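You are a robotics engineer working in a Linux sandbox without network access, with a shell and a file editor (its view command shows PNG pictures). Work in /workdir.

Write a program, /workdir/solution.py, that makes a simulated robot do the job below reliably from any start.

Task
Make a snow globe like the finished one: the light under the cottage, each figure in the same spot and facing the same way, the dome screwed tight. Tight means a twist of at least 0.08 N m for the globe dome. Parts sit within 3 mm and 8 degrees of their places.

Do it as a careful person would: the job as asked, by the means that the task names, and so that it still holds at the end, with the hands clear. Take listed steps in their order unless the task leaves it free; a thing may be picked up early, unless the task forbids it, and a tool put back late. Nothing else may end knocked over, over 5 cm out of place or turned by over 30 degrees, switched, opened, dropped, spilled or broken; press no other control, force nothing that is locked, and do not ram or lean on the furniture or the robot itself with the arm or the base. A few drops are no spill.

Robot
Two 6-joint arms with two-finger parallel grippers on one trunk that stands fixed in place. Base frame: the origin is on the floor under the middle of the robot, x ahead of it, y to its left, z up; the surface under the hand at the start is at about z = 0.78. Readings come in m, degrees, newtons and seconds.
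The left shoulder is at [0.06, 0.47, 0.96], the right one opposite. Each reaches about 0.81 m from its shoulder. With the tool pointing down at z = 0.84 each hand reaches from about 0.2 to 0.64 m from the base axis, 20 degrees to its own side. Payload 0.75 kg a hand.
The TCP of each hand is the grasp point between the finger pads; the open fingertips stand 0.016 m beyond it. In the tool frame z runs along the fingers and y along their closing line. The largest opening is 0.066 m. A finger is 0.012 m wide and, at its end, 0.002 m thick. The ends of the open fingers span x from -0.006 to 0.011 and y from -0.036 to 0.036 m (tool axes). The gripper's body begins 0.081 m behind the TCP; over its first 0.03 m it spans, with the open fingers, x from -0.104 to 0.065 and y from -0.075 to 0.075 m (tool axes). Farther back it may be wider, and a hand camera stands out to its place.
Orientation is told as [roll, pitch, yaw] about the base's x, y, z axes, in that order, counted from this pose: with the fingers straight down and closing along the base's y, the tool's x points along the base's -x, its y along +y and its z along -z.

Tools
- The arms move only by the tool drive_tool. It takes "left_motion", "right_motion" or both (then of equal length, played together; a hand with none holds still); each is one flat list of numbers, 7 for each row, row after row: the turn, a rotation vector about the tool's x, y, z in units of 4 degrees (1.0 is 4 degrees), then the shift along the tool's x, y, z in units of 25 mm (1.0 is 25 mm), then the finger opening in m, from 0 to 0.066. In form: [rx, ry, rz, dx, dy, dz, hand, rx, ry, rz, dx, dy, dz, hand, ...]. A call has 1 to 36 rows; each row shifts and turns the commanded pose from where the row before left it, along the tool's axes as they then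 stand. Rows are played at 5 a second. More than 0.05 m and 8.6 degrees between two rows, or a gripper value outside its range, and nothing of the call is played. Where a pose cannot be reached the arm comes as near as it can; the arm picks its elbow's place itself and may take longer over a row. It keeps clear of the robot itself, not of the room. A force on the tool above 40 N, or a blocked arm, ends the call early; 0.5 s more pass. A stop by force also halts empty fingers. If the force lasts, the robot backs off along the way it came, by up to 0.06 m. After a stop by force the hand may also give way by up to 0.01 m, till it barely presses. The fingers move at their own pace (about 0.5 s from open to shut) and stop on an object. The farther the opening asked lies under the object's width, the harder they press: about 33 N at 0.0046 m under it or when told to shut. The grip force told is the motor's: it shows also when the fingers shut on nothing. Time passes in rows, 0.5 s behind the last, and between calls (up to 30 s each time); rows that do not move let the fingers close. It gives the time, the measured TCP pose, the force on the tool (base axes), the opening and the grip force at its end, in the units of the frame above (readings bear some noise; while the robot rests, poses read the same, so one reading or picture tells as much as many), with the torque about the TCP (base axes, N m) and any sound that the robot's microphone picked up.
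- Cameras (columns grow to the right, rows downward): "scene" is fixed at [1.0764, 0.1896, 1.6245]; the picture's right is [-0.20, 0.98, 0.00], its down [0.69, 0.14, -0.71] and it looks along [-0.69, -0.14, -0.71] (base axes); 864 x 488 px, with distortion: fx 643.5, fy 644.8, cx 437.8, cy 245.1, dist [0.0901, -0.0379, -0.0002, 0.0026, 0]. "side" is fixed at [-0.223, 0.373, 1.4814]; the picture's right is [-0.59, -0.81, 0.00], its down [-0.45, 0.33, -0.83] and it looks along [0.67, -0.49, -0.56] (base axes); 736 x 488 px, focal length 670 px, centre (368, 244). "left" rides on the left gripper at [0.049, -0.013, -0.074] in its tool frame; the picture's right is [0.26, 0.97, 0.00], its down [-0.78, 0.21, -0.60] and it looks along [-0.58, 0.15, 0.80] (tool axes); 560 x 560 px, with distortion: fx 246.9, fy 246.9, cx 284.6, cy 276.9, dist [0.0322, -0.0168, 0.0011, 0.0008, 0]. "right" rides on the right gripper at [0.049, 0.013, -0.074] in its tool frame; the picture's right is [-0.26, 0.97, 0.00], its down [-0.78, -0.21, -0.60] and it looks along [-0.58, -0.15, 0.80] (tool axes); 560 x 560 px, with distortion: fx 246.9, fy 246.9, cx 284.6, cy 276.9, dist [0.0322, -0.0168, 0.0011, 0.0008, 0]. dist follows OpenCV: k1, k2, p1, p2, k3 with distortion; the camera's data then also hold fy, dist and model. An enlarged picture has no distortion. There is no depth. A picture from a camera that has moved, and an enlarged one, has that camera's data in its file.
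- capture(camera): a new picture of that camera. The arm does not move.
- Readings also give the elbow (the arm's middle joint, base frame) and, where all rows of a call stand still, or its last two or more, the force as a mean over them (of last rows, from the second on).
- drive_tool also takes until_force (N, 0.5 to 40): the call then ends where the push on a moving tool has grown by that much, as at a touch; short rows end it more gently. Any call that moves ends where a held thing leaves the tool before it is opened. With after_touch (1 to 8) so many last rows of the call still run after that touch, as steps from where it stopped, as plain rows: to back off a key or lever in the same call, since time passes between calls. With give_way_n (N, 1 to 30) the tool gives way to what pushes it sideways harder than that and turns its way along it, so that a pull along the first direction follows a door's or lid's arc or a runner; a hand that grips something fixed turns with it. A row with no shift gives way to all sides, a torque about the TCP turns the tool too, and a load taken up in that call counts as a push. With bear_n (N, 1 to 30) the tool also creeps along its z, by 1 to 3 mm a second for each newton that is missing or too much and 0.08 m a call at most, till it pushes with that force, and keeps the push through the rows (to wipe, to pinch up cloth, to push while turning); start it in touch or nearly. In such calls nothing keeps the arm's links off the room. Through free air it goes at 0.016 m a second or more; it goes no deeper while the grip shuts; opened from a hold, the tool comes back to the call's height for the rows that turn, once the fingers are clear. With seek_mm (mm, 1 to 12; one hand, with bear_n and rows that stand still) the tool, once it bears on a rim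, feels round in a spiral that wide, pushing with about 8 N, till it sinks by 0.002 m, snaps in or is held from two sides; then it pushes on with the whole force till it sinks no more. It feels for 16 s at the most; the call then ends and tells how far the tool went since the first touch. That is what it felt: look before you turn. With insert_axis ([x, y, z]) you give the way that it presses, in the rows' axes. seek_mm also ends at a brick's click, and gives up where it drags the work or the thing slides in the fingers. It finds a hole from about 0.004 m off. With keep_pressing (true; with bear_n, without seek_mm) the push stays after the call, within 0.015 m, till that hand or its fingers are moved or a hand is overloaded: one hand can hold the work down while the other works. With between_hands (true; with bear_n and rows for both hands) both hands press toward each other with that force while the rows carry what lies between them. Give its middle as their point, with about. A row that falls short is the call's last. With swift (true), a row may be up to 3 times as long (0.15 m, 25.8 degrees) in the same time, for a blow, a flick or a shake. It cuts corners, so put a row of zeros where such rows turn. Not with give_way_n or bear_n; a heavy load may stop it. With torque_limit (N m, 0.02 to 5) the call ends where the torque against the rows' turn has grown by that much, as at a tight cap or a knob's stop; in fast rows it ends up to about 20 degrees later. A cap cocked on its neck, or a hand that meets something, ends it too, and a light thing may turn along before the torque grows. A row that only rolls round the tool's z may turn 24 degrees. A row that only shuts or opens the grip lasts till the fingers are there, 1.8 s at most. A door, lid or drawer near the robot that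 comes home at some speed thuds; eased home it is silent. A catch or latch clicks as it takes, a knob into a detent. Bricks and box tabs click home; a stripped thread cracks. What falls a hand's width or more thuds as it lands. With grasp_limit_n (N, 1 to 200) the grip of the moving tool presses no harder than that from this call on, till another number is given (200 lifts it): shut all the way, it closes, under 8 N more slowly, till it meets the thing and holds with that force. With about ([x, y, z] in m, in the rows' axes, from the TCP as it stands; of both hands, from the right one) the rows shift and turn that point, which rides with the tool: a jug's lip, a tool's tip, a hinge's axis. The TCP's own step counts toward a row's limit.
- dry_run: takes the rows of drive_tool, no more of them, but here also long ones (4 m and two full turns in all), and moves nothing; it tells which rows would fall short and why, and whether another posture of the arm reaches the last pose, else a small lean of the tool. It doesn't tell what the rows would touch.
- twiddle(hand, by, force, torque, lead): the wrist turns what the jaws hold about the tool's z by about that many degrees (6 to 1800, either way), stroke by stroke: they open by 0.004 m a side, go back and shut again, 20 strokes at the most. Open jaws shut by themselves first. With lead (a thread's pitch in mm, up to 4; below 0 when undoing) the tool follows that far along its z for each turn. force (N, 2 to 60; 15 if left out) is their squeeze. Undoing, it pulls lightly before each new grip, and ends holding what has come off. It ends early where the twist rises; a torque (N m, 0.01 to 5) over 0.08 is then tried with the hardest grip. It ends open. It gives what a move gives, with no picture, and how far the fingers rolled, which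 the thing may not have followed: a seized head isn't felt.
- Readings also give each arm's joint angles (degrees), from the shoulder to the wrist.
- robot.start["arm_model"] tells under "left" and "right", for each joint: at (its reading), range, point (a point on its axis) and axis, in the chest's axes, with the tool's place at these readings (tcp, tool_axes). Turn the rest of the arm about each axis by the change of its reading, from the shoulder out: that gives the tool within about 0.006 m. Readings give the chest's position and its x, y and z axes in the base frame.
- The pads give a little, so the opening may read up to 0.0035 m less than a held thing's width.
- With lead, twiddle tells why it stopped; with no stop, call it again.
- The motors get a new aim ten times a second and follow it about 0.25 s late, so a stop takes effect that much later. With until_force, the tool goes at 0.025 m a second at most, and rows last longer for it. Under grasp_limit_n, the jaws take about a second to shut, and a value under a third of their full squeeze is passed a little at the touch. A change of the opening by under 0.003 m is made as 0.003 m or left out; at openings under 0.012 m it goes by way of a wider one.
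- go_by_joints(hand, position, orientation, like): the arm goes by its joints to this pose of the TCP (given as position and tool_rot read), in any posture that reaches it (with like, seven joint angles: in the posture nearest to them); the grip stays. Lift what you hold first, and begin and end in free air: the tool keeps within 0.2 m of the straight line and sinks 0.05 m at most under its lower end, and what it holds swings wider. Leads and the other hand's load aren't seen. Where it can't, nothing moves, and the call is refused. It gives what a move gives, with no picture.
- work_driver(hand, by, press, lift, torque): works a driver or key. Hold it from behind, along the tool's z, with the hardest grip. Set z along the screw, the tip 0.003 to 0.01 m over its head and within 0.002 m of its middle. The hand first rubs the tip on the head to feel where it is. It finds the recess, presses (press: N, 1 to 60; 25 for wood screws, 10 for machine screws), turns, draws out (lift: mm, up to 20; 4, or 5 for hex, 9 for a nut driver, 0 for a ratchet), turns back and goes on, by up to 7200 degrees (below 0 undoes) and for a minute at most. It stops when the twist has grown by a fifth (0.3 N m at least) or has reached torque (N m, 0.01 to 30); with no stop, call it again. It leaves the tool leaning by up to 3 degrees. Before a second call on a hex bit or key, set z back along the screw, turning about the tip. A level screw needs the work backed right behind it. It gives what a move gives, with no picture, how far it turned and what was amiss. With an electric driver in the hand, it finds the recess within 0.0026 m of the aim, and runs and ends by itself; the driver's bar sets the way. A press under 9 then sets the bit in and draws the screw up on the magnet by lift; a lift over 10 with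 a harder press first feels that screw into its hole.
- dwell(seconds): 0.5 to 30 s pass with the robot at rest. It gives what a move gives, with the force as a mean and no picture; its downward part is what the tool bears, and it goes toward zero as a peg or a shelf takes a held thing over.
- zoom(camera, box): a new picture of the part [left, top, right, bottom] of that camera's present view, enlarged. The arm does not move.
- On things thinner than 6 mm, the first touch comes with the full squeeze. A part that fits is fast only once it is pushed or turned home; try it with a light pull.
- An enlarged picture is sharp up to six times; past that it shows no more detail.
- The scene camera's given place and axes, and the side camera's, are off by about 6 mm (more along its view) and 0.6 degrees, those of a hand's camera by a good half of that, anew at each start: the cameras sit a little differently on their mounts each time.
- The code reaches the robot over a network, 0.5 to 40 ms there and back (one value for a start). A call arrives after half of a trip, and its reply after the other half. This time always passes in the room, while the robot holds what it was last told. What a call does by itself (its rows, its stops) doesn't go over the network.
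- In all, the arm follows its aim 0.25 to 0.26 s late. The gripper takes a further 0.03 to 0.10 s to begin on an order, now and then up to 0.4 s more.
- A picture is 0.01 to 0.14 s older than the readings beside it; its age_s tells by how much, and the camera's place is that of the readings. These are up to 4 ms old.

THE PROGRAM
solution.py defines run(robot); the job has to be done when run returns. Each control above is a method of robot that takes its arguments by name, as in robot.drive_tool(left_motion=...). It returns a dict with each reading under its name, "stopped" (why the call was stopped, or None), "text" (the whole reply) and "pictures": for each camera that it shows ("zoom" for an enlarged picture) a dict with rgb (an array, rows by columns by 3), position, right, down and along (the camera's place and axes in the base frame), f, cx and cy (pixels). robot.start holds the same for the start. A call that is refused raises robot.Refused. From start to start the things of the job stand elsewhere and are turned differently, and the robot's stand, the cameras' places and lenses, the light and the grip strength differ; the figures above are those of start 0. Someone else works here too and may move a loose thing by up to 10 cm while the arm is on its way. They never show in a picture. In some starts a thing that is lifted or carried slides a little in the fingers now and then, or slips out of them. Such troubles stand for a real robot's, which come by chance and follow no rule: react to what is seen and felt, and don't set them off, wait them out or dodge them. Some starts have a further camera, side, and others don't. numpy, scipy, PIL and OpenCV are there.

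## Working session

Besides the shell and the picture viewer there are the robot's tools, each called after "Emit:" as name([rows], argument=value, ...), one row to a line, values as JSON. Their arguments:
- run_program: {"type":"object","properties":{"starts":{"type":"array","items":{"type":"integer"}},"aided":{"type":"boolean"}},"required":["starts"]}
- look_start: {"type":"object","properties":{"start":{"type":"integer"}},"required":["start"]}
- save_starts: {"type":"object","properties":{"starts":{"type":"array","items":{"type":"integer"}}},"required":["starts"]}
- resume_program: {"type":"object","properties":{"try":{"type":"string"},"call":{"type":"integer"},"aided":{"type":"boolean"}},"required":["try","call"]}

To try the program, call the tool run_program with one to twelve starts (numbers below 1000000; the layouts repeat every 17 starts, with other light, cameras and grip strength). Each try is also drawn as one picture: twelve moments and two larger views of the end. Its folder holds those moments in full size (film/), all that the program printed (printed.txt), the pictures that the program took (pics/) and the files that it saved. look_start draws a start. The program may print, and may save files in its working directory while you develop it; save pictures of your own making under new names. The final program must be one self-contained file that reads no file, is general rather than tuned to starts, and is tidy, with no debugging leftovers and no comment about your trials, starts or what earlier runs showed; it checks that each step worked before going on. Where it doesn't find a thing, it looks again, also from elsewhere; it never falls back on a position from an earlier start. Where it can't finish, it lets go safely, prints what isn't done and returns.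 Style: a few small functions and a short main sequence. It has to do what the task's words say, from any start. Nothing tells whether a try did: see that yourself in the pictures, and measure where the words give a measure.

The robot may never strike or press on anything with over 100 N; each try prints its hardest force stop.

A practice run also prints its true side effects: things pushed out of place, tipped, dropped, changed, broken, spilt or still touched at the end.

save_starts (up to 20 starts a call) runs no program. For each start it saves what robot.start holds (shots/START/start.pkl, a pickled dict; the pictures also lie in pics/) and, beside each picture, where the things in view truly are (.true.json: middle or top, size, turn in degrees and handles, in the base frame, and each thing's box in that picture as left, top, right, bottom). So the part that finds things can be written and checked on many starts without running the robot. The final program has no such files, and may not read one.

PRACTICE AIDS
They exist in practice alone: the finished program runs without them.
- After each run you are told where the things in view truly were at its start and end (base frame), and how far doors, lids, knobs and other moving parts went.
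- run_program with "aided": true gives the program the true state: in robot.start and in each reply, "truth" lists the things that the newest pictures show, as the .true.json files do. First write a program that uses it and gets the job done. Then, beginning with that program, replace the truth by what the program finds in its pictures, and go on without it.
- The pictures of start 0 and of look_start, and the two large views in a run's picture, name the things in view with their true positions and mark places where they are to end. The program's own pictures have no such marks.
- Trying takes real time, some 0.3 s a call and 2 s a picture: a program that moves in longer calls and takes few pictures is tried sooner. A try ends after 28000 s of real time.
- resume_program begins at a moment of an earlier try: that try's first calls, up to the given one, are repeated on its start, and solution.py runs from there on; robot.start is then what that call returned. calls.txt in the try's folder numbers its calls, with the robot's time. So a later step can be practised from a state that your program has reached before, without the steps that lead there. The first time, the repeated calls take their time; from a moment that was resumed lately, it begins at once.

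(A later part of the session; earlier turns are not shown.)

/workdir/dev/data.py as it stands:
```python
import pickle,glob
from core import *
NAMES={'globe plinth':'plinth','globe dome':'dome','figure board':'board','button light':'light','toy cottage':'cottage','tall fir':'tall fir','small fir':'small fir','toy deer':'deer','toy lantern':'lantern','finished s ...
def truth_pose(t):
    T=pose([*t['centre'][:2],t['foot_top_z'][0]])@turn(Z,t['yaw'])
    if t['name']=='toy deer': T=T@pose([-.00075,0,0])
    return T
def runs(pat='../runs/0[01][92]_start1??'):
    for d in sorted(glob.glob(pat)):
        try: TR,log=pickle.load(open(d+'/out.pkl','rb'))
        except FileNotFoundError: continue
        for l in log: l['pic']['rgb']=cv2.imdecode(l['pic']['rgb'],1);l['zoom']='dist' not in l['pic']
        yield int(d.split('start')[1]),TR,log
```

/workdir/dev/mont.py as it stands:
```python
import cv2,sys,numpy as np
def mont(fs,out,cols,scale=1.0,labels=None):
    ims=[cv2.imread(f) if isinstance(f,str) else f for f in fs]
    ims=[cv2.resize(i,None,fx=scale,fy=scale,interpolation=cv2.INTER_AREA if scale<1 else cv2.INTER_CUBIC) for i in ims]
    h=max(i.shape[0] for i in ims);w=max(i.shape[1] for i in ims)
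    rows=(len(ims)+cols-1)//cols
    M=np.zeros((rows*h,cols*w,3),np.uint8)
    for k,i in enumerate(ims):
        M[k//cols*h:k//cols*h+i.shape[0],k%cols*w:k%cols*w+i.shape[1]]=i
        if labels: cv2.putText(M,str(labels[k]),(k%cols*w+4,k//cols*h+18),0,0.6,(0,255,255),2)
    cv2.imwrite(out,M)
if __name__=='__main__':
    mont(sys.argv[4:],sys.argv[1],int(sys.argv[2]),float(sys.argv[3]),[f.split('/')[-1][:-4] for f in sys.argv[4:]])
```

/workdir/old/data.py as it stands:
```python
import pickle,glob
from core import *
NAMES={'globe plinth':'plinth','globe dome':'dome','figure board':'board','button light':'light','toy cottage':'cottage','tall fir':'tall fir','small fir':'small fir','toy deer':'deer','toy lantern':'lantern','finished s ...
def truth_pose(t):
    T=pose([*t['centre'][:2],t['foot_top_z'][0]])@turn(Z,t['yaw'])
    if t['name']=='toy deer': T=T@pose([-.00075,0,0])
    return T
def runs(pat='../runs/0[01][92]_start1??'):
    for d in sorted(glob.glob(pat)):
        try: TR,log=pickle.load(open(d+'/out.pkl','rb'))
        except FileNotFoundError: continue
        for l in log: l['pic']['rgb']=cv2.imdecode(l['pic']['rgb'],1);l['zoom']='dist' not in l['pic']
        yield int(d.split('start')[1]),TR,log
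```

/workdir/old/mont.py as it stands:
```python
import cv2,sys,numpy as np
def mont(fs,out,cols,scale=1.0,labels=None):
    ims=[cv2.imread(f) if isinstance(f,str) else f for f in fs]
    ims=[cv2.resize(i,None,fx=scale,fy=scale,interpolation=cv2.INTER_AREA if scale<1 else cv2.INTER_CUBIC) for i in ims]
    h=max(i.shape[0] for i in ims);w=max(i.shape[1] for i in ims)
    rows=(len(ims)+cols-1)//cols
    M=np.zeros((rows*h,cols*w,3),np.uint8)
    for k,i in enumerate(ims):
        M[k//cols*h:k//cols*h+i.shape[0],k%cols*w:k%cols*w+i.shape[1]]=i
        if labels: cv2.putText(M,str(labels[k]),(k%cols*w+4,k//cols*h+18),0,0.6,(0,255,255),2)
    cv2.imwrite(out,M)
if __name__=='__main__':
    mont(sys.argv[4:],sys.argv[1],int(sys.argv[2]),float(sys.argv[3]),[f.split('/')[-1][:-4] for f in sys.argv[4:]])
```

```bash
cd /workdir && sed -n 900,1200p solution.py
```

```text
def ray_at(eye, point, z):
    return eye + (point - eye) * (z - eye[2]) / (point[..., 2:] - eye[2])


def in_board(bench, points):
    """Whether any of the points lies well inside the board."""
    board = bench.things.get("board")
    return board is not None and (abs(place(inv(board), points)) < [0.082, 0.06, 0.014]).all(1).any()


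def settle(bench, name, T, eye):
    """Slide a thing along the line of sight onto what bears it."""
    corners = place(T, SHAPES[name].corners)
    foot = np.r_[corners[corners[:, 2] < corners[:, 2].min() + 2 * MM, :2].mean(0), corners[:, 2].min()]
    pegged = name not in RIMS and T[2, 2] > 0.9
    overhang = 12 * MM * in_board(bench, corners + ray_at(eye, foot, TABLE) - foot)
    for base, rise, bears in (("plinth", 31.5 if name == "dome" else 36, lambda p: norm(p) < 48 * MM or "dome" in bench.done),
                              ("board", 6, lambda p: pegged and norm(BOARD_HOLES - p, axis=1).min() < 4.5 * MM),
                              ("board", 16, lambda p: (abs(p) - overhang < [0.083, 0.061]).all())):
        there = ray_at(eye, foot, TABLE + rise * MM)
        if name in SEATS and base in bench.things and bears(place(inv(bench.things[base]), there)[:2]):
            return pose(there - foot) @ T
    return pose(ray_at(eye, foot, TABLE) - foot) @ T


def in_line(name, poses, eye, spot):
    """The poses, moved over the table until the thing's telling colour is in line with the spot."""
    marks = np.array(poses)[:, :3] @ np.r_[patch(name).mean(0), 1]
    return [pose(ray_at(eye, spot, mark[2]) - mark) @ T for T, mark in zip(poses, marks)]


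def unexplained(bench, eye, spots):
    """Those of the spots whose colour does not come from a thing that is known already."""
    for name, T in bench.things.items():
        hides = lambda shape, U: shape.hides(place(inv(U), eye), place(inv(U), ray_at(eye, spots, spots[:, 2:] - 15 * MM)))
        hidden = hides(SHAPES[name], T) & (name != "board")
        if name == "sample":
            hidden |= hides(GLASS, raised(T, 25 * MM))
        if name == "plinth":
            hidden &= norm(ray_at(eye, spots, TABLE + 36 * MM) - T[:3, 3], axis=1) > 0.06
            for part in bench.figures():
                hidden |= hides(SHAPES[part], bench.seat(part))
        spots = spots[~hidden]
    return spots


def taken(bench, name, T):
    """Whether another thing is known to stand just where this one would."""
    return any(norm((T - U)[:2, 3]) < 0.4 * min(SHAPES[name].radius, SHAPES[other].radius) and abs(T - U)[2, 3] < 20 * MM
               for other, U in bench.things.items() if other != "board")


def apart(name, T, U):
    return norm((T - U)[:3] @ np.r_[SHAPES[name].middle, 1])


def examine(bench, name, view, poses, reach):
    """The share of a thing that is seen at its best fit near these poses, and that fit."""
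    shape, grain = bench.shapes[name], KINDS[name].grain
    colours, T = match(view, shape, poses, grid(reach, 0.7 * grain), grain)
    T = settle(bench, name, T, view.eye)
    others = bench.screens(name, T, view.eye)
    T, share = refine(view, shape, T, (15, 15, 15, 0.5, 0.5, 6), 1.4 * grain, others)
    in_view = view.shows(shape.outline(T, view.eye, others)[0]).sum() / len(shape.outline(T, view.eye)[0])
    share = share * min(1.6 * in_view, 1) * min(colours / 0.35, 1) + 0.04 * (T[2, 2] > 0.9)
    T = settle(bench, name, T, view.eye)
    doubts = sum(apart(name, T, U) < 10 * MM for U in bench.doubted[name])
    return 0 if taken(bench, name, T) else share * 0.82 ** doubts, T


def stances(name):
    """The poses in which a thing may stand, and those in which it may lie."""
    return ([resting(name, np.zeros(2), TABLE, yaw=yaw) for yaw in KINDS[name].yaws],
            [resting(name, np.zeros(2), TABLE, way, yaw) for way in KINDS[name].lying for yaw in range(0, 360, 10)])


def suspects(bench, name, view):
    """The few places in a wide view where a thing may be, the likeliest first."""
    shape, reach = bench.shapes[name], 1.2 * patch(name).std(0).max() + 8 * MM
    step, fits, places = max(1.4 * KINDS[name].grain, reach / 10), [], []
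    view.tints.clear()
    spots = unexplained(bench, view.eye, blobs(view, name))[:6 if name in ("plinth", "board") else 30]
    for poses in filter(None, stances(name)):
        rough = [match(view, shape, in_line(name, poses[::2], view.eye, spot), grid(reach, step), step) for spot in spots]
        fits += [examine(bench, name, view, [spun(name, T, a) for a in (0, -5, 5, -10, 10)], 1.5 * step)
                 for _, T in sorted(rough, key=first)[-6:]]
        if any(share > 0.55 for share, _ in fits):
            break
    for share, T in sorted(fits, key=first, reverse=True):
        if share > 0.2 and all(apart(name, T, U) > shape.radius / 4 for U in places):
            places.append(T)
    return places[:4]


def find(bench, name, view, look):
    """Search a wide view for a thing, and take the place that enlarged pictures bear out best."""
    shape, best, found = bench.shapes[name], 0, None
    reach = max(4 * KINDS[name].grain, shape.radius / 4)
    for T in suspects(bench, name, view):
        close, spot = look(place(T, shape.corners), reach + 14 * MM), place(T, patch(name).mean(0))
        groups = [in_line(name, poses[k:k + 6], view.eye, spot) for poses in stances(name) for k in range(0, len(poses), 6)]
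        share, T = max((examine(bench, name, close, group, reach) for group in [[T], *groups]), key=first)
        if share > max(best, KINDS[name].least + 0.08 * (T[2, 2] < 0.9)):
            best, found = share, faced(name, close, T)
        if best > KINDS[name].least + 0.25:
            break
    return found


def viewpoints(bench):
    """Wide views of the table, each with its way to enlarge: the scene camera's, then the hands' from several places."""
    zoom = lambda points, margin: enlarged(bench.robot, bench.camera, bench.scene, points, margin)
    tiles = [tile[::5, ::5].reshape(-1, 3) for strip in np.array_split(AREA, 2) for tile in np.array_split(strip, 3, 1)]
    pictures = [zoom(np.vstack(tiles), 1.0)] + [zoom(tile, 30 * MM) for tile in tiles]
    yield View(pasted(pictures, bench.scene.size, 2.2), bench.cast), bench.look
    for arm, ys in zip(bench.arms, [(0.2, 0.05), (-0.15, -0.35)]):
        for y in ys if not arm.load else ():
            spot = np.array([0.36, y, 1.03])
            travel(arm, bench.room(), tool_pose(spot, heading(spot - arm.shoulder), 30))
            yield arm.look(spot[None], 1.0), arm.look
        bench.park()


def survey(bench):
    """Bring the places of all things up to date. Once the dome is on, it stands for the whole globe."""
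    bench.park()
    view = View(bench.robot.capture(camera=bench.camera)["pictures"][bench.camera], bench.cast)
    loose = ["dome"] if "dome" in bench.done else [name for name in KINDS if name not in bench.done]
    wanted = [name for name in loose if name not in (arm.load for arm in bench.arms) and not still_there(bench, name, view)]
    before = {name: bench.things.pop(name) for name in wanted if name in bench.things}
    for view, look in viewpoints(bench) if wanted else ():
        for name in wanted:
            T = None if name in bench.things else find(bench, name, view, look)
            if T is not None:
                moved = name not in before or apart(name, T, before[name]) > 4 * MM
                bench.things[name] = T if moved else before[name]
        if all(name in bench.things for name in wanted):
            break
    for name in set(wanted) - set(bench.things):
        bench.doubted[name].clear()
    if "dome" in bench.done and "dome" in bench.things:
        bench.things.setdefault("plinth", pose(TABLE * Z))[:2, 3] = bench.things["dome"][:2, 3]


def still_there(bench, name, view):
    """Whether a thing is seen where it was last; a plinth is judged by the dome if that covers it."""
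    if name not in bench.things:
        return False
    if name == "plinth" and bench.covered():
        name = "dome"
    T, grain = bench.things[name], 1.4 * KINDS[name].grain
    return match(view, bench.shapes[name], [T], grid(4 * MM, MM), grain, bench.screens(name, T, view.eye))[0] > 0.36


def astray(bench, look, screens=()):
    """The seated figures that an enlarged picture does not show in their places, though it should."""
    shape, T = bench.shapes["plinth"], bench.things["plinth"]
    view, yaws = look(place(T, shape.corners), 15 * MM), range(0, 360, 5) if "dome" in bench.done else range(-8, 9, 4)
    T = pose([*T[:2, 3], TABLE]) @ turn(Z, heading(T[:, 0]))
    screens, missed = [*screens, *bench.screens("plinth", T, view.eye)], set()
    T = match(view, shape, [T @ turn(Z, yaw) for yaw in yaws], grid(12 * MM, 1.5 * MM), 2 * MM, screens)[1]
    T = refine(view, shape, T, (15, 15, 15, 0.5, 0.5, 6), 2.5 * MM, screens)[0]
    seats = {name: T @ pose(np.array(SEATS[name]) * MM) for name in bench.figures()}
    for name, seat in seats.items():
        part, others = SHAPES[name], [*screens, (SHAPES["plinth"], T), *((SHAPES[n], U) for n, U in seats.items() if n != name)]
        in_view = view.shows(part.outline(seat, view.eye, others)[0]).sum() / len(part.outline(seat, view.eye)[0])
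        share = refine(view, part, seat, (0.5, 0.5, 0.5, 0.7, 0.7, 2), MM, others)[1]
        if in_view > 0.3 and not seen(share, "dome" in bench.done):
            missed.add(name)
    return missed


# ---------------------------------------------------------------- close looks

def sight(bench, arm, name, reach, spread=(5, 5, 2, 0.8, 0.8, 4), nudges=np.zeros((1, 6))):
    """Fit a resting thing in the hand's camera, and bring the arm's reckoning into line with it."""
    shape, grain, T = bench.shapes[name], KINDS[name].grain, bench.things[name]
    view = arm.look(place(T, shape.corners), reach + 4 * MM)
    others, fits = arm.screens() + bench.screens(name, T, view.eye), []
    for nudge in nudges:
        poses = [spun(name, nudged(T, nudge), a) for a in ((0, -4, 4, -8, 8) if reach > 10 * MM else [0])]
        found = match(view, shape, poses, grid(reach, min(grain, reach / 4)), grain, others)[1]
        fits.append(refine(view, shape, found, spread, 1.4 * grain, others))
    found, share = max(fits, key=lambda fit: support(view, shape, fit[0], others))
    through_glass = name == "plinth" and (arm.load == "dome" or bench.covered())
    if not seen(share, through_glass):
        if reach < 20 * MM:
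            return sight(bench, arm, name, 20 * MM, spread)
        bench.lose(name, "is not where it was")
    if arm.load:
        check_hold(arm, (shape, found))
    camera, found = inv(arm.tool) @ view.frame, faced(name, view, found)
    if name in ("plinth", "board") and share > 0.45 and arm.load != "dome":     # the dome may tip the plinth
        found = arm.calibrate(found)
    slip = (T - found)[:3, 3] * [1, 1, 0]
    if norm(slip) < 15 * MM or not arm.ready:
        arm.shoulder += slip
        found = pose(slip) @ found
    bench.things[name] = found
    view.frame = arm.tool @ camera
    if T[:3, 0] @ found[:3, 0] < 0:
        raise Trouble(f"the {name} faces the other way")
    return view


def likeliest(view, shape, expected, starts, spread, others, pivot=None):
    """The best of the fits from these poses, with a liking for those that lie near the expected one."""
    fits = [refine(view, shape, T, spread, 1.5 * MM, others, pivot) for T in starts]
    moved = lambda T: norm(place(T, shape.corners) - place(expected, shape.corners), axis=1).max()
    return max(fits, key=lambda fit: support(view, shape, fit[0], others) * max(1 - 30 * moved(fit[0]), 0.85))


def check_hold(arm, *nearby):
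    """Fit the held part anew, in the tool's frame, as it may have slid or turned between the pads."""
    shape, T, pad, spread = SHAPES[arm.load], arm.held, pose(np.array([3, 0, 11]) * MM), (2, 2, 2, 3, 3, 3)
    view = arm.look(place(arm.tool @ T, shape.corners), 14 * MM)
    others = [(fingers(arm.gap), pose())] + [(other, inv(arm.tool) @ U) for other, U in nearby]
    view.frame = inv(arm.tool) @ view.frame
    if arm.load == "deer" and arm.gap < 12 * MM:        # its flat sides lie against the pads
        T, spread = nudged(T, np.r_[0, 0, 0, np.cross(T[:3, 1], Y) / T[1, 1]]), (2, 2, 2, 0.05, 3, 0.05)
    swung = lambda swings: np.array([pad @ turn(swing, 1) @ inv(pad) @ T for swing in swings])
    slid = [match(view, shape, poses, grid(10 * MM, MM, X, Z), MM, others)[1]
            for poses in np.split(swung(box([0], range(-16, 17, 4), [0])), 3)]
    ray = unit(place(T, shape.middle) - view.eye)
    starts = [pose(d * MM * ray) @ U for U in (T, *slid) for d in (0, -3, 3)]
    if arm.load == "dome":                              # a slight swing takes its ring a long way
        starts += list(swung(grid(3.6, 1.2)))
    found, share = likeliest(view, shape, T, starts, spread, others, pad[:3, 3])
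    if share < 0.15:
        raise Trouble(f"the {arm.load} is not seen between the fingers")
    arm.held = found


def check_seat(bench, arm, name):
    """See whether a part sits in its place; if so, count it in."""
    expected = lambda: raised(bench.seat(name), THREAD * (name == "dome"))
    bench.things[name] = expected()
    view, seat = sight(bench, arm, "plinth", 6 * MM), expected()
    others = arm.screens() + [(bench.shapes["plinth"], bench.things["plinth"])]
    starts = [raised(seat, height * MM) for height in (0, 2, 4, 8)]
    T, share = likeliest(view, SHAPES[name], seat, starts, (0.5, 0.5, 0.5, 0.7, 0.7, 2), others)
    bench.things[name] = faced(name, view, T)
    off = inv(seat) @ bench.things[name]
    straight = angle(off[:3, 2], Z) < 5 and (name in ROUND or angle(off[:3, 0], X) < 6)
    if share < 0.22:
        del bench.things[name]
    elif straight and max(norm(off[:2, 3]), off[2, 3]) < 2.4 * MM:
        bench.count(bench.done + [name])
    return name in bench.done


def dome_is_on(bench, move):
    """Whether the dome lies on its thread already, where it cannot be lifted without the plinth."""
    if norm((move.start - bench.seat("dome"))[:2, 3]) > 15 * MM:
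        return False
    move.arm.opening = WIDEST
    travel(move.arm, bench.room(), raised(move.start @ move.grasp, 30 * MM))
    sight(bench, move.arm, "plinth", 25 * MM)
    return check_seat(bench, move.arm, "dome")


def prepare(bench, arm):
    """Calibrate an arm's camera and joints afresh over a big, flat thing: the nearer one, unless that has misled it before."""
    names = ["board", "plinth"] if arm.side == "left" or "dome" in bench.done else ["plinth", "board"]
    name = min((name for name in names if name in bench.things), key=lambda name: len(bench.doubted[name]) // 2)
    arm.forget()
    centre = place(bench.things[name], SHAPES[name].middle)
    tools = np.array([tool_pose(centre, heading(centre - arm.shoulder), lean) @ pose([0.01, 0, -distance])
                      for distance in (0.15, 0.18, 0.22) for lean in range(12, 50, 4)])
    cost = strain(arm, bench.room(), tools, WIDEST, [0]) + 0.1 * np.arange(len(tools))
    travel(arm, bench.room(), tools[cost.argmin()])
    arm.find_fingers()
    slants = box([0], [0], (-0.008, 0.008))[:, None] @ np.eye(3, 6) + grid(0.06, 0.06) @ np.eye(3, 6, 3)
    sight(bench, arm, name, 50 * MM, (15, 15, 15, 5, 5, 5), slants.reshape(-1, 6))
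    sight(bench, arm, name, 8 * MM, (5, 5, 5, 2, 2, 4))
    arm.ready = True


def inspect(bench):
    """See that the seated figures are still in their places. One that two cameras miss there counts as loose again."""
    arm, missed = bench.arms[1], astray(bench, bench.look) if bench.figures() else set()
    if missed:
        prepare(bench, arm)
        missed &= astray(bench, arm.look, arm.screens())
    if missed:
        bench.count([step for step in bench.done if step not in missed])
        raise Trouble("out of place again: " + ", ".join(sorted(missed)))


# ---------------------------------------------------------------- moving parts

SQUEEZE = 30


def hover(bench, arm, T):
    travel(arm, bench.room(), raised(T, RISE + 20 * MM * (arm.load == "dome")))


def find_window(bench, move):
    """Look at the cottage from one side after another until a long wall shows which way it faces."""
    for yaw in (0, 55, -55, 90, -90):
```

```bash
cd /workdir && sed -n 1200,1470p solution.py
```

```text
    for yaw in (0, 55, -55, 90, -90):
        tool = spun("cottage", bench.things["cottage"], yaw) @ move.grasp
        if np.isfinite(strain(move.arm, bench.room(), tool[None], WIDEST, [1])[0]):
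            hover(bench, move.arm, tool)
            view = sight(bench, move.arm, "cottage", 22 * MM)
            if facing(view, bench.things["cottage"]) is not None:
                return


def pick(bench, name, move):
    """Take a part with the planned grasp and lift it."""
    arm = move.arm
    target = lambda height: raised(bench.things[name], height) @ move.grasp
    bench.things[name] = move.start
    arm.opening = min(move.width + 30 * MM, WIDEST)
    if name == "cottage":
        find_window(bench, move)
    hover(bench, arm, target(0))
    sight(bench, arm, name, 22 * MM)
    arm.opening = move.width + PLAY
    arm.glide(target(RISE))
    arm.alight(target(15 * MM), 2 * MM, tries=2)
    sight(bench, arm, name, 4 * MM)
    arm.alight(target(0), MM, tries=4, hop=5 * MM)
    arm.grip(0, grasp_limit_n=SQUEEZE)
    T = bench.things.pop(name)
    if not -5 * MM < arm.gap - move.width < 3 * MM:
        raise Trouble(f"the fingers did not close on the {name}")
    arm.load, arm.held = name, inv(arm.tool) @ T
    arm.glide(raised(arm.tool, 14 * MM), pace=0.08)
    arm.glide(raised(arm.tool, RISE - 14 * MM), pace=0.3)


def let_go(arm, by=PLAY + MM):
    """Open the fingers a little and lift them clear. Gives the rest of the way straight up."""
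    arm.relax()
    arm.load = None
    arm.grip(arm.gap + by)
    way = [raised(arm.tool, height) for height in (20 * MM, RISE)]
    arm.glide(way[0], pace=0.2)
    return way


def set_down(bench, arm, goal):
    """Stand or lay the held part on the table."""
    target = lambda height: raised(goal, height) @ inv(arm.held)
    hover(bench, arm, target(0))
    arm.alight(target(14 * MM), 2 * MM, tries=2)
    check_hold(arm)
    arm.alight(target(6 * MM), 2 * MM, tries=1)
    arm.glide(target(-5 * MM), pace=0.05)
    bench.things[arm.load] = goal
    arm.glide(*let_go(arm))


def peck(bench, arm, target):
    """Bring the held part down on its place, again and again until it goes in."""
    rim, floor = RIMS.get(arm.load, 9.5) * MM, THREAD * (arm.load == "dome")
    trial, home = (rim - 3 * MM, floor - 2.5 * MM) if floor else (rim - 7 * MM, -5 * MM)    # the heights that it is pushed toward
    off = lambda held=None: (arm.tool @ (arm.held if held is None else held) - bench.seat(arm.load))[:3, 3]
    drift, room, upright = np.zeros(3), bench.room(), arm.held[:3, 2]
    for count in range(14):
        unpushed = arm.held
        if room.clearance(*arm_balls(arm, target(0)[None], arm.gap), 0)[0] < -6 or angle(unpushed[:3, 2], upright) > 20:
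            raise Trouble(f"the {arm.load} has turned too far between the fingers")
        aside = turn(Z, 137 * count)[:3, 0] * max(count - 3, 0) ** 0.5 * 0.5 * MM
        arm.alight(pose(aside - drift) @ target(rim + 3 * MM), 0.8 * MM, tries=8, hop=4 * MM)
        arm.glide(raised(arm.tool, trial - off()[2]), pace=0.08)
        sight(bench, arm, "plinth", 4 * MM)
        drift[:2] += 0.25 * (off() - aside)[:2].clip(-2 * MM, 2 * MM)
        if norm(off()[:2]) < 1.5 * MM or off()[2] < rim - 2 * MM:
            arm.glide(raised(arm.tool, home - off()[2]), pace=0.08)
            sight(bench, arm, "plinth", 4 * MM)
            deep_enough = floor + (rim - floor) * min(0.5 + 0.1 * count, 0.75)
            if max(off()[2], off(unpushed)[2]) < deep_enough and norm(off()[:2]) < 3 * MM + floor:
                return
        arm.alight(raised(arm.tool, rim + 6 * MM - off()[2]), 2 * MM, tries=1)
        sight(bench, arm, "plinth", 4 * MM)
    raise Trouble(f"the {arm.load} does not go into its place")


def straighten(bench, arm):
    """Bring the dome's knob over the plinth's middle: let go while cocked, the dome may snap upright and upset the figures."""
    for _ in range(4):
        seat = bench.seat("dome")
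        aside = seat[:3, :2] @ place(inv(seat) @ arm.tool @ arm.held, 130 * MM * Z)[:2]
        if norm(aside) < 2.5 * MM:
            return
        arm.nudge(-unit(aside) * min(norm(aside), 4 * MM) - 0.5 * MM * Z)
        sight(bench, arm, "plinth", 4 * MM)


def insert(bench, arm, goal):
    """Put the held part into its place on the plinth."""
    name, spin = arm.load, inv(bench.seat(arm.load)) @ goal
    target = lambda height: raised(bench.seat(name), height) @ spin @ inv(arm.held)
    hover(bench, arm, target(0))
    sight(bench, arm, "plinth", 25 * MM)
    for height in (90, 45, RIMS.get(name, 9.5) + 6)[name != "dome":]:
        arm.alight(target(height * MM), 1.5 * MM, tries=2)
        sight(bench, arm, "plinth", 4 * MM)
    peck(bench, arm, target)
    if name == "dome":
        straighten(bench, arm)
    way = let_go(arm, 5 * MM) if name == "light" else let_go(arm)       # opened wider, the tips would jam in the cottage's recess
    arm.grip(arm.opening + 20 * MM * (name in RIMS))
    if not check_seat(bench, arm, name):
        raise Trouble(f"the {name} does not sit in its place")
    arm.glide(*way)


def recover(bench, arm):
    """After trouble, get the hand clear, with what it holds if that is still there."""
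    if arm.load is None or arm.gap < 3 * MM or "left the tool" in (arm.reply["stopped"] or ""):
        arm.load = None
        arm.grip(arm.opening or arm.gap + PLAY)
    arm.glide(raised(arm.tool, np.clip(TABLE + 0.26 - arm.tool[2, 3], 0, RISE)), pace=0.3)


# ---------------------------------------------------------------- screwing the dome

TWIST_STEP, PRESS = 12, 16 * MM      # degrees between two readings of the twist; how far below the dome the hand aims


def stroke(bench):
    """The arm, the grasp on the dome's knob and the range of yaws that give the longest turn."""
    room, foot, options = bench.room("dome"), bench.things["dome"][:3, 3], []
    for arm, lean in itertools.product(bench.arms, (0, 4, 8, 12, 18, 24, 32)):
        grasp = grasp_pose(0, 127, 0, lean, across=0)
        yaws = heading(foot - arm.shoulder) + np.arange(150, -151, -TWIST_STEP)
        tools = np.array([pose(foot) @ turn(Z, yaw) @ grasp for yaw in yaws])
        yaws = yaws[np.isfinite(strain(arm, room, tools, 42 * MM, (0, 0.2)))]
        yaws = max(np.split(yaws, np.flatnonzero(np.diff(yaws) < -1.5 * TWIST_STEP) + 1), key=len)
        if len(yaws) > 3:
            options.append((min(len(yaws), 12) - lean / 2 + len(yaws) / 100, arm, grasp, yaws))
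    if not options:
        raise Trouble("neither hand can turn the dome")
    return max(options, key=first)[1:]


def twist(arm, poses, twists):
    """Turn the dome through the poses, pressing on it so that the plinth stays put.
    Ends early, with True, where the twist has risen well beyond the thread's friction."""
    arm.grip(0, grasp_limit_n=SQUEEZE)
    if abs(arm.gap - 25 * MM) > 4 * MM:
        raise Trouble("the fingers did not close on the dome's knob")
    path = inverse(arm.shoulder, poses)[0]
    path += arm.press(PRESS) - path[0]
    for step in zip(path, path[1:]):
        arm.follow(step)
        twists.append(-arm.tool[:3, 2] @ arm.reply[arm.side + "_torque"] / -arm.tool[2, 2])
        rise = np.array(twists[-4:]) - max(np.median([0.07] * 9 + twists), 0.07)
        if rise[-1] > 0.24 or (len(rise) == 4 and rise.min() > 0.1):
            return True
    return False


def screw(bench):
    """Turn the dome in strokes until two in a row find it tight, and see that it has gone all the way down."""
    arm, grasp, yaws = stroke(bench)
    if not arm.ready:
        prepare(bench, arm)
    target = lambda yaw, above=0: pose(bench.things["dome"][:3, 3] + above * Z) @ turn(Z, yaw) @ grasp
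    twists, tight = [], 0
    try:
        arm.opening = 50 * MM
        travel(arm, bench.room(), target(yaws[0], 30 * MM))
        sight(bench, arm, "dome", 25 * MM)
        while tight < 2 and len(twists) * TWIST_STEP < 900:
            arm.alight(target(yaws[0]), 1.2 * MM, tries=3)
            sight(bench, arm, "dome", 5 * MM)
            arm.alight(target(yaws[0]), 1.2 * MM, tries=2)
            poses = np.array([target(yaw, PITCH * (yaw - yaws[0]) / 360) for yaw in yaws])
            tight = tight + 1 if twist(arm, poses, twists) else 0
            arm.relax()
            arm.grip(50 * MM)
            here = heading((arm.tool @ inv(grasp) @ turn(Z, -yaws.mean()))[:, 0]) + yaws.mean()
            arm.glide(*[target(yaw, 2 * MM) for yaw in yaws[::-1] if yaw > here - TWIST_STEP], pace=1)
            sight(bench, arm, "dome", 12 * MM)
    finally:
        recover(bench, arm)
    if tight < 2 or (bench.things["dome"] - bench.seat("dome"))[2, 3] > 4 * MM:
        raise Trouble("the dome is not screwed down tight")
    bench.done.append("screwing")


# ---------------------------------------------------------------- the job

STEPS = ["light", "cottage", "deer", "small fir", "lantern", "tall fir", "dome", "screwing"]


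def bring(bench, name):
    """Pick a part up and take it to its place, or one step nearer to it. An arm that is not ready is only calibrated."""
    move = plan(bench.arms, bench.room(name), name, bench.things[name], bench.seat(name), bench.failed[name])
    if move is None:
        bench.lose(name, "cannot be brought to its place by either hand")
    spin = inv(bench.seat(name)) @ move.goal
    try:
        if not move.arm.ready:
            prepare(bench, move.arm)
        elif name != "dome" or not dome_is_on(bench, move):
            pick(bench, name, move)
            if move.final:
                insert(bench, move.arm, bench.seat(name) @ spin)
            else:
                set_down(bench, move.arm, move.goal)
    except Trouble:
        bench.failed[name].append(move)
        move.arm.ready = False
        recover(bench, move.arm)
        raise


def unload(bench, arm, retry):
    """Get rid of a part that is still held after trouble: into its place if that is to be tried again, else onto the table."""
    room = bench.room()
    seat = easiest(arm, room, [bench.seat(arm.load)]) if retry and "plinth" in bench.things else None
    spot = easiest(arm, room, relays(room, arm.load)) if seat is None else None
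    try:
        if seat is not None:
            insert(bench, arm, seat)
        elif spot is not None:
            set_down(bench, arm, spot)
    except Trouble:
        recover(bench, arm)
        raise


def advance(bench, step, attempt):
    """Look how things stand, and do what comes next for this step."""
    survey(bench)
    holder = next((arm for arm in bench.arms if arm.load), None)
    name = "dome" if step == "screwing" else step
    if holder:
        unload(bench, holder, attempt % 3 > 0)
    elif name not in bench.things or "plinth" not in bench.things:
        raise Trouble(f"the {name} or the plinth is nowhere to be seen")
    elif step == "screwing":
        screw(bench)
    else:
        inspect(bench)
        bring(bench, name)


def finish(bench):
    """Put down what is still held, take the hands away, and look whether the figures stand as they should."""
    for arm in bench.arms:
        if arm.load:
            unload(bench, arm, False)
    survey(bench)
    bench.park()
    if "plinth" in bench.things and bench.figures():
        missed = astray(bench, bench.look)
        bench.count([step for step in bench.done if step not in missed])


def run(robot):
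    bench, attempts = Bench(robot), collections.Counter()
    to_do = lambda: [step for step in STEPS if step not in bench.done]
    while to_do() and attempts[to_do()[0]] < 24:
        step = to_do()[0]
        try:
            advance(bench, step, attempts[step])
        except Trouble as trouble:
            print("Trying again:", trouble)
        attempts[step] += 1
    try:
        finish(bench)
    except Trouble as trouble:
        print(trouble)
    print("Not done: " + ", ".join(to_do()) if to_do() else "The snow globe is finished.")
```

```bash
cd /workdir && wc runs/096_start336/calls.txt; head -5 runs/096_start336/calls.txt | cut -c1-200; awk '{print}' runs/096_start336/calls.txt | cut -c1-110 | sed -n 330,470p; cat dev/harness.py; cat dev/brief.sh
```

```text
  908  3632 17184 runs/096_start336/calls.txt
1 4.7 s drive_tool
2 9.5 s drive_tool
3 9.5 s capture
4 9.6 s zoom
5 9.6 s zoom
330 619.6 s capture
331 619.9 s zoom
332 619.9 s zoom
333 619.9 s zoom
334 619.9 s zoom
335 620.0 s zoom
336 620.0 s zoom
337 620.0 s zoom
338 622.7 s zoom
339 623.3 s zoom
340 623.8 s zoom
341 624.3 s zoom
342 628.5 s drive_tool
343 628.5 s zoom
344 630.8 s zoom
345 631.5 s zoom
346 632.1 s zoom
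347 635.7 s drive_tool
348 635.7 s zoom
349 637.8 s zoom
350 638.5 s zoom
351 639.1 s zoom
352 644.7 s drive_tool
353 649.7 s drive_tool
354 649.7 s zoom
355 651.4 s zoom
356 651.9 s zoom
357 655.5 s drive_tool
358 655.5 s zoom
359 657.6 s zoom
360 658.1 s zoom
361 658.7 s zoom
362 659.1 s zoom
363 663.1 s drive_tool
364 663.1 s capture
365 663.3 s zoom
366 663.4 s zoom
367 663.4 s zoom
368 663.4 s zoom
369 663.4 s zoom
370 663.4 s zoom
371 663.4 s zoom
372 666.1 s zoom
373 666.5 s zoom
374 667.0 s zoom
375 667.5 s zoom
376 668.0 s zoom
377 675.1 s capture
378 675.4 s zoom
379 675.4 s zoom
380 675.4 s zoom
381 675.4 s zoom
382 675.5 s zoom
383 675.5 s zoom
384 675.5 s zoom
385 678.1 s zoom
386 678.7 s zoom
387 679.1 s zoom
388 679.6 s zoom
389 683.8 s drive_tool
390 683.8 s zoom
391 686.3 s zoom
392 686.9 s zoom
393 687.5 s zoom
394 688.1 s zoom
395 691.4 s drive_tool
396 691.4 s zoom
397 693.6 s zoom
398 694.3 s zoom
399 694.9 s zoom
400 695.5 s zoom
401 701.2 s drive_tool
402 706.2 s drive_tool
403 706.2 s zoom
404 708.3 s zoom
405 708.7 s zoom
406 709.2 s zoom
407 712.8 s drive_tool
408 712.8 s zoom
409 715.0 s zoom
410 715.6 s zoom
411 716.1 s zoom
412 716.5 s zoom
413 720.4 s drive_tool
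414 720.4 s capture
415 720.7 s zoom
416 720.7 s zoom
417 720.8 s zoom
418 720.8 s zoom
419 720.8 s zoom
420 720.8 s zoom
421 720.8 s zoom
422 723.5 s zoom
423 724.0 s zoom
424 724.4 s zoom
425 724.9 s zoom
426 725.3 s zoom
427 732.4 s capture
428 732.6 s zoom
429 732.7 s zoom
430 732.7 s zoom
431 732.7 s zoom
432 732.7 s zoom
433 732.7 s zoom
434 732.8 s zoom
435 735.5 s zoom
436 736.0 s zoom
437 736.5 s zoom
438 736.9 s zoom
439 741.2 s drive_tool
440 741.2 s zoom
441 743.5 s zoom
442 744.1 s zoom
443 744.8 s zoom
444 745.4 s zoom
445 748.8 s drive_tool
446 748.8 s zoom
447 751.1 s zoom
448 751.7 s zoom
449 752.3 s zoom
450 753.0 s zoom
451 758.6 s drive_tool
452 763.6 s drive_tool
453 763.6 s zoom
454 765.6 s zoom
455 766.0 s zoom
456 769.4 s drive_tool
457 769.4 s zoom
458 771.8 s zoom
459 772.3 s zoom
460 772.8 s zoom
461 773.2 s zoom
462 777.0 s drive_tool
463 777.0 s capture
464 777.3 s zoom
465 777.3 s zoom
466 777.3 s zoom
467 777.3 s zoom
468 777.4 s zoom
469 777.4 s zoom
470 777.4 s zoom
import sys,os,time,pickle,traceback
import core
from core import *
from data import NAMES,truth_pose
from dv import draw
np.set_printoptions(precision=1,suppress=True,linewidth=200,floatmode='fixed')
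F=open('log.txt','w');N=[0];S={'b':None,'fits':[]}
def log(*a):
    b=S['b'];t=max(x.reply['time'] for x in b.arms) if b else 0
    print(f'{t:5.0f}',*a,file=F,flush=True)
def snap(tag,view,items,others=()):
    N[0]+=1;cv2.imwrite(f'v{N[0]:03d}_{tag.replace(" ","")}.jpg',draw(view,items,others,crop=False,size=560));return N[0]
def truth(r):
    out={}
    for t in r.get('truth',[]):
        if t['name'] in NAMES:
            out[NAMES[t['name']]]=truth_pose(t);S.setdefault('raw',{})[NAMES[t['name']]]=t
    return out
D=np.array([1e3,1e3,1e3,57.3,57.3,57.3])
def wrap(obj,name):
    def deco(fn):
        old=getattr(obj,name);setattr(obj,name,lambda *a,**k:fn(old,*a,**k))
    return deco
@wrap(core.Bench,'__init__')
def _(old,self,robot): old(self,robot);S['b']=self
@wrap(core,'refine')
def _(old,view,shape,T,*a,**k):
    r=old(view,shape,T,*a,**k);S['fits'].append((view,shape,r[0],r[1]));return r
def told(arm,name):
    th=truth(arm.reply)
    if name in th and 'plinth' in th:
        t=S['raw'][name];p=place(inv(th['plinth']),np.array(t['centre']))/MM-SEATS[name]-SHAPES[name].middle/MM
        return f"TRUE rel {p} yaw {(t['yaw']-S['raw']['plinth']['yaw']+180)%360-180:.0f} tilt {t['tilt']} pl {S['raw']['plinth']['centre'][:2]} {S['raw']['plinth']['yaw']}"
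    return ''
@wrap(core,'sight')
def _(old,bench,arm,name,reach,*a):
    S['then']=(arm.tool[:3,3]-S.get('at',0))/MM;S['fits']=[];s0=arm.shoulder.copy();T0=bench.things[name];H=arm.held;T1=lambda:bench.things.get(name,S['fits'][0][2])
    try: return old(bench,arm,name,reach,*a)
    finally:
      if S['fits']:
        v,sh,T,q=max([f for f in S['fits'] if f[1] is bench.shapes[name]],key=lambda f:f[3]);items=[(sh,T1())];x=''
        if arm.load and len(S['fits'])>1 and 'plinth' in bench.things:
            items.append((SHAPES[arm.load],arm.tool@arm.held));rel=inv(bench.seat(arm.load))@arm.tool@arm.held
            x=f"held {S.get('like',(0,0))[1]:.2f} moved {norm(step_to(H,arm.held)[:3])/MM:.1f},{norm(step_to(H,arm.held)[3:])*57:.1f} rel {rel[:3,3]/MM} tilt {rel[:2,2]*57}"+(f" yaw {heading(rel[:2,0]):.1f}" if arm.load not in ROUND else '')+f" Fz {arm.reply[arm.side+'_ft_force'][2]} miss {S['miss']} then {S['then']}"
        n=snap(name,v,items)
        log(f' v{n} {name} {q:.2f} shift',(arm.shoulder-s0)[:2]/MM,x or step_to(T0,T1())*D)
@wrap(core,'likeliest')
def _(old,*a): S['like']=old(*a);return S['like']
@wrap(core,'plan')
def _(old,arms,room,name,*a):
    t=time.time();m=old(arms,room,name,*a)
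    if m is None: log('== no plan',name);return m
    l=[np.degrees(np.arctan2(-T[2,0],-T[2,2])) for T in(m.start@m.grasp,m.goal@m.grasp)]
    log('==',name,m.arm.side,'lean',np.round(l),'w',m.width,'from',m.start[:3,3].round(3).tolist(),'to','seat' if m.final else m.goal[:3,3].round(3).tolist(),f'{time.time()-t:.1f}s');return m
@wrap(core,'prepare')
def _(old,bench,arm): old(bench,arm);log(' prepared',arm.side,'cam',arm.camera_shift/MM,'off',arm.offsets,'sh',(arm.shoulder-arm.base)/MM)
@wrap(core.Arm,'find_fingers')
def _(old,arm):
    S['fits']=[];old(arm);f=S['fits'];log(' fingers',*[f'{T[:3,3]/MM} {q:.2f}' for _,_,T,q in f[-3:]],'rival',max([q for _,_,T,q in f if norm(T[:3,3]+arm.camera_shift)>3*MM],default=0).round(2))
@wrap(core.Arm,'grip')
def _(old,arm,opening,**k):
    old(arm,opening,**k)
    if opening==0: log(' gap',round(arm.gap/MM,1),'F',arm.reply[arm.side+'_finger_force'],'miss',S.get('miss'),'trim',arm.trim/MM)
@wrap(core.Arm,'alight')
def _(old,arm,T,*a,**k): old(arm,T,*a,**k);S['miss']=(arm.tool-T)[:3,3]/MM;S['at']=arm.tool[:3,3]-arm.shoulder;S['at']=arm.tool[:3,3]
@wrap(core.Arm,'note')
def _(old,arm,r):
    old(arm,r)
    if S['b']:
        for l in r.get('text','').split('\n'):
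            if 'sound' in l or 'heard' in l or 'reach' in l or l.startswith('stopped'): log(' !!',l[:200])
@wrap(core,'let_go')
def _(old,arm,*a):
    name=arm.load;x=told(arm,name) if name else '';r=old(arm,*a)
    if name and x: log(' before letting go',x);log(' after',told(arm,name))
    return r
@wrap(core,'check_seat')
def _(old,bench,arm,name):
    try: return old(bench,arm,name)
    finally:
        v,sh,T,q=S['fits'][-1];T,q=S.get('like',(T,q))
        if sh is SHAPES[name]: o=inv(bench.seat(name))@T;log(f' v{snap("seat"+name,v,[(sh,T)])} SEAT {name} {q:.2f}',o[:3,3]/MM,f'tilt {angle(o[:3,2],Z):.1f} yaw {heading(o[:,0]):.1f}')
@wrap(core,'find')
def _(old,bench,name,view,look):
    S['ex']=[];T=old(bench,name,view,look);best=max([e for e in S['ex'] if e[0] is not view] or S['ex'] or [None],key=lambda e:e and e[1])
    if best: N[0]+=1;cv2.imwrite(f'v{N[0]:03d}_find{name.replace(" ","")}.jpg',draw(best[0],[(bench.shapes[name],best[2])],size=400))
    x=f"{name[:3]} {'MISS' if T is None else ''}{best[1]*100 if best else 0:.0f}"
    if T is not None: x+=f' {T[0,3]:.3f},{T[1,3]:.3f},{(T[2,3]-TABLE)/MM:.0f}'+(f' y{heading(T[:,0]):.0f}' if name not in ROUND else '')+(f' tilt{angle(T[:3,2],Z):.0f}' if T[2,2]<.99 else '')
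    S['found'].append(x);return T
@wrap(core,'examine')
def _(old,bench,name,view,*a): r=old(bench,name,view,*a);S['ex'].append((view,*r));return r
@wrap(core,'survey')
def _(old,bench):
    S['found']=[];S['fits']=[]
    try: old(bench)
    finally:
        S['fits']=[];S['ex']=[]
        if S['found']: log('SURVEY',f'v{N[0]}',' | '.join(S['found']))
@wrap(core,'twist')
def _(old,arm,poses,tw):
    n=len(tw);r=old(arm,poses,tw);truth(arm.reply);d,p=(S.get('raw',{}).get(n,dict(yaw=0,centre=[0,0,0],tilt=0)) for n in('dome','plinth'))
    log(' twists',*[round(t*100) for t in tw[n:]],r,'Fz',arm.reply[arm.side+'_ft_force'][2],'dome',d['centre'][2],'pl',p['yaw'],p['centre'][:2]);return r
@wrap(core,'screw')
def _(old,bench):
    try: old(bench)
    finally:
        if 'dome' in bench.things: log(' twists height',round((bench.things['dome']-bench.seat('dome'))[2,3]/MM,1))
@wrap(core,'astray')
def _(old,bench,*a):
    S['fits']=[];t=time.process_time();r=old(bench,*a);f=S['fits'];nm={id(v):k for k,v in SHAPES.items()}
    n=snap('astray',f[0][0],[(f[0][1],f[0][2])])
    log(f' v{n} CHECK {f[0][3]:.2f}',*[f'{nm[id(x[1])][:3]}{x[3]*100:.0f}' for x in f[1:]],'MISSED %s'%r if r else '',f'{time.process_time()-t:.0f}s');return r
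@wrap(core,'straighten')
def _(old,bench,arm,*a):
    log(' STRAIGHT from',told(arm,'dome'));old(bench,arm,*a);log(' STRAIGHT to',told(arm,'dome'),'pltilt',S.get('raw',{}).get('plinth',{}).get('tilt'))
def final(robot):
    r=robot.capture(camera='scene');th=truth(r)
    if 'plinth' not in th: return
    o=[]
    for n in SEATS:
        if n in th:
            t=S['raw'][n];p=place(inv(th['plinth']),np.array(t['centre']))/MM-SEATS[n]-SHAPES[n].middle/MM;y=(t['yaw']-S['raw']['plinth']['yaw']+180)%360-180
            o.append(n[:3]+(' ok' if norm(p)<2.2 and t['tilt']<4 and (n in ROUND or abs(y)<4) else f" BAD {p} yaw {y:.0f} tilt {t['tilt']}"))
    log('FINAL',*o,'plinth',S['raw']['plinth']['centre'][:2],S['raw']['plinth']['yaw'])
# ---- dumps and checkpoints
import copy
S['calls']=0;S['holds']=[];S['lags']=[]
class Counting:
    def __init__(s,r): s.r=r;s.start=r.start;s.Refused=r.Refused
    def __getattr__(s,k):
        def f(**a):
            S['calls']+=1;r=getattr(s.r,k)(**a)
            if k=='zoom': S['pic']=r['pictures']['zoom']
            return r
        return f
@wrap(core,'check_hold')
def _(old,arm,*nearby):
    d=dict(load=arm.load,tool=arm.tool,held=arm.held,gap=arm.gap,plinth=nearby[0][1] if nearby else None,seated=list(S['b'].done),truth=arm.reply.get('truth'),n=N[0]+1)
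    S['holds'].append(d)
    try: old(arm,*nearby);d['after']=arm.held
    finally:
        v=S['fits'][-1][0];T,q=S['like'];d.update(png=cv2.imencode('.jpg',S['pic']['rgb'],[1,97])[1],pic={k:v for k,v in S['pic'].items() if k!='rgb'},frame=v.frame.copy(),share=q)
        cv2.imwrite(f'v{N[0]+1:03d}h.jpg',draw(v,[(SHAPES[arm.load],T)],crop=False,size=400))
@wrap(core.Arm,'follow')
def _(old,arm,path,*a,**k):
    before=arm.read.copy();old(arm,path,*a,**k);S['lags'].append((arm.side,arm.load,arm.aim.copy(),arm.read.copy(),arm.way.copy(),before,arm.reply[arm.side+'_ft_force'],arm.reply[arm.side+'_torque']))
def checkpoint(bench,tag):
    st=dict(things=copy.deepcopy(bench.things),seated=list(bench.done),arms=[{k:copy.deepcopy(v) for k,v in vars(a).items() if k not in('robot','lens')} for a in bench.arms],calls=S['calls'])
    for a in st['arms']: a['reply']={k:v for k,v in a['reply'].items() if k!='pictures'}
    pickle.dump(st,open(f"cp{S['calls']}.pkl",'wb'));log('CP',S['calls'],tag)
@wrap(core,'survey')
def _(old,bench): checkpoint(bench,'survey');old(bench)
@wrap(core,'screw')
def _(old,bench,*a): checkpoint(bench,'screw');return old(bench,*a)
def resume(robot,folder,call):
    """make the next Bench take over the state at that checkpoint"""
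    import dv
    robot.start['pictures']={c:dv.load(sorted(__import__('glob').glob(f'/workdir/runs/*{folder[3:]}/pics/000_{c}.png'))[-1][:-4]) for c in('scene','left','right')}
    robot.start.setdefault('arm_model',pickle.load(open('/workdir/shots/0/start.pkl','rb'))['arm_model'])
    S['calls']=call;f=f'/workdir/runs/{folder}/cp{call}.pkl'
    if not os.path.exists(f): return
    st=pickle.load(open(f,'rb'))
    @wrap(core.Bench,'__init__')
    def _(old,self,robot):
        old(self,robot)
        self.count(list(st['seated']))
        self.things=st['things']
        for a,d in zip(self.arms,st['arms']): vars(a).update(d)
def run(robot,main=None):
    import builtins
    core.print=lambda *a:(log('PRINT',*a),builtins.print(*a))
    try: (main or core.run)(Counting(robot))
    except Exception: log(traceback.format_exc());raise
    finally:
        if S.get('tw'): log(' twists',S['tw'])
        pickle.dump((S['holds'],S['lags']),open('dump.pkl','wb'))
    final(robot);log('END')

def part(folder,call,steps=None,main=None):
    def go(robot):
        resume(robot,folder,call)
        if steps: core.STEPS[:]=core.STEPS[core.STEPS.index(steps[0]):core.STEPS.index(steps[-1])+1]
        run(robot,main)
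    return go
#!/bin/bash
# per run: lowest check shares, straightening, troubles, final
cd /workdir; n=${1:-$(ls runs | tail -1 | cut -d_ -f1)}
for d in runs/${n}_*; do echo "#### $d"; sed 's/  */ /g' $d/log.txt | awk '
/CHECK/{m=99; for(i=5;i<NF;i++){v=$i; gsub(/[a-z]/,"",v); if(v+0<m && v!=""){m=v+0;w=$i}}; c=c" "w; if($0~/MISSED/) print; next}
/ == /{p=p" "$3}
/STRAIGHT/{s=s" "$3" t"$(NF-($3=="to"?6:4))}
/PRINT|FINAL|Error|MISS|twists height/{print substr($0,1,170)}
END{print " checks"c; print " straight"s}'; done
```

```bash
cd /workdir && sed -n 255,342p runs/096_start336/calls.txt | awk '{printf "%s:%s:%s  ",$1,$2,substr($4,1,3)}'; echo; cd runs/096_start336/pics; for f in $(ls *.png | awk -F_ '$1>=255 && $1<=342'); do echo -n "$f "; done
```

```text
255:485.1:dri  256:487.8:dri  257:487.8:zoo  258:489.5:dri  259:491.8:dri  260:492.5:dri  261:493.9:dri  262:496.0:dri  263:498.9:dri  264:504.7:dri  265:504.7:cap  266:505.1:zoo  267:512.3:dri  268:512.3:zoo  269:514.0:dri  270:518.1:dri  271:518.1:zoo  272:519.7:dri  273:522.5:dri  274:525.4:dri  275:526.7:dri  276:530.4:dri  277:533.0:dri  278:537.2:dri  279:537.2:zoo  280:537.5:zoo  281:541.0:dri  282:543.7:dri  283:543.7:zoo  284:544.0:zoo  285:546.5:dri  286:546.5:zoo  287:546.7:zoo  288:550.1:dri  289:553.2:dri  290:555.5:dri  291:557.1:dri  292:557.1:zoo  293:557.3:zoo  294:559.3:dri  295:559.3:zoo  296:559.6:zoo  297:560.8:dri  298:562.1:dri  299:564.3:dri  300:565.4:dri  301:565.4:zoo  302:568.9:dri  303:573.5:dri  304:573.5:cap  305:573.8:zoo  306:582.9:dri  307:582.9:zoo  308:584.6:dri  309:589.4:dri  310:592.9:dri  311:592.9:zoo  312:594.5:dri  313:595.9:dri  314:597.2:dri  315:600.5:dri  316:607.7:dri  317:607.7:cap  318:608.0:zoo  319:608.0:zoo  320:608.0:zoo  321:608.1:zoo  322:608.1:zoo  323:608.1:zoo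  324:608.1:zoo  325:610.7:zoo  326:611.2:zoo  327:611.8:zoo  328:612.2:zoo  329:612.6:zoo  330:619.6:cap  331:619.9:zoo  332:619.9:zoo  333:619.9:zoo  334:619.9:zoo  335:620.0:zoo  336:620.0:zoo  337:620.0:zoo  338:622.7:zoo  339:623.3:zoo  340:623.8:zoo  341:624.3:zoo  342:628.5:dri  
265_zoom.png 266_zoom.png 269_zoom.png 270_zoom.png 275_zoom.png 278_scene.png 279_zoom.png 281_zoom.png 284_zoom.png 296_zoom.png 305_scene.png 306_zoom.png 308_zoom.png 311_zoom.png 320_zoom.png 321_zoom.png 324_zoom.png 325_zoom.png 327_zoom.png 328_zoom.png 333_zoom.png 334_zoom.png 336_zoom.png 337_zoom.png 
```

```bash
cd /workdir/runs/096_start336/pics; cat 305_scene.json; ls *.png | tr '\n' ' ' | cut -c1-6000 | sed 's/_zoom.png//g' | tail -c 2500
```

```text
{"position": [1.0851, 0.8029, 1.6093], "right": [-0.7063, 0.7079, 0.0], "down": [0.373, 0.3722, -0.8499], "along": [-0.6016, -0.6003, -0.527], "f": 643.5, "cx": 437.8, "cy": 245.1, "fy": 644.8, "dist": [0.0901, -0.0379, -0.0002, 0.0026, 0], "model": "radial", "age_s": 0.019}000_left.png 000_right.png 000_scene.png 000_side.png 004_scene.png 005 006 007 008 009 010 011 012 013 014 016 017 018 020 021 022 023 024 026 027 031 033 035 036 038 041_scene.png 044 049 062 063 067 068 071 072 079 080 082 083 089 093_scene.png 094 098 100 102 103 104 107_scene.png 108 111 113 118 126 136_scene.png 137 139 141 146 157 158 161 162 165 166 169 170 172 173 178 182_scene.png 183 185 190 200 201 204 205 207 208 212 213 215 216 218 219 222 223 226 227 235 236 238 239 250 251 253 254 265 266 269 270 275 278_scene.png 279 281 284 296 305_scene.png 306 308 311 320 321 324 325 327 328 333 334 336 337 343 346_scene.png 347 349 353 360_scene.png 361 362 363 364 365 366 367 368 369 370 371 372 373_scene.png 374 375 376 377 378 379 380 381 382 383 384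 386 387 388 389 391 392 393 394 397 398 399 402 403 404 405 406 408_scene.png 409 410 411 412 413 414 415 416 417 418 419 420 421_scene.png 422 423 424 425 426 427 428 429 430 431 432 434 435 436 437 438 440 441 442 443 444 447 448 449 450 453 454 455 456 457 459_scene.png 460 461 462 463 464 465 466 467 468 469 470 471 472_scene.png 473 474 475 476 477 478 479 480 481 482 483 485 486 487 488 489 491 492 493 494 495 498 499 500 502 503 505 506 507 509_scene.png 510 511 512 513 514 515 516 517 518 519 520 521 522_scene.png 523 524 525 526 527 528 529 530 531 532 533 535 536 537 538 539 541 542 543 544 545 548 549 550 552 553 554 555 556 559_scene.png 560 561 562 563 564 565 566 567 568 569 570 571 572_scene.png 573 574 575 576 577 578 579 580 581 582 583 585 586 587 588 589 591 592 593 594 595 598 599 600 601 602 604 605 606 607 608 611_scene.png 612 613 614 615 616 617 618 619 620 621 622 623 624_scene.png 625 626 627 628 629 630 631 632 633 634 635 637 638 639 640 641 643 644 645 646 647 650 651 652 654 655 656 657 658 660_scene.png 661 662 663 664 665 666 667 668 669 670 671 672 673_scene.png 674 675 676 677 678 679 680 681 682 683 684 686 687 688 689 690 692 693 694 695 696 699 700 701 702 704 705 706 707 708 710_scene.png 711 712 713 714 715 716 717 718 719 720 721 722 723_scene.png 724 725 726 727 728 729 730 731 732 733 734 736 737_zo
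```

```bash
cd /workdir; P=runs/096_start336/pics; python3 dev/mont.py dev/m1.png 4 0.6 $P/308_zoom.png $P/311_zoom.png $P/349_zoom.png $P/353_zoom.png $P/368_zoom.png $P/369_zoom.png $P/370_zoom.png $P/371_zoom.png $P/386_zoom.png $P/387_zoom.png $P/388_zoom.png $P/391_zoom.png; python3 dev/mont.py dev/m2.png 2 0.8 $P/004_scene.png $P/305_scene.png $P/346_scene.png $P/360_scene.png
```

```text
(no output)
```

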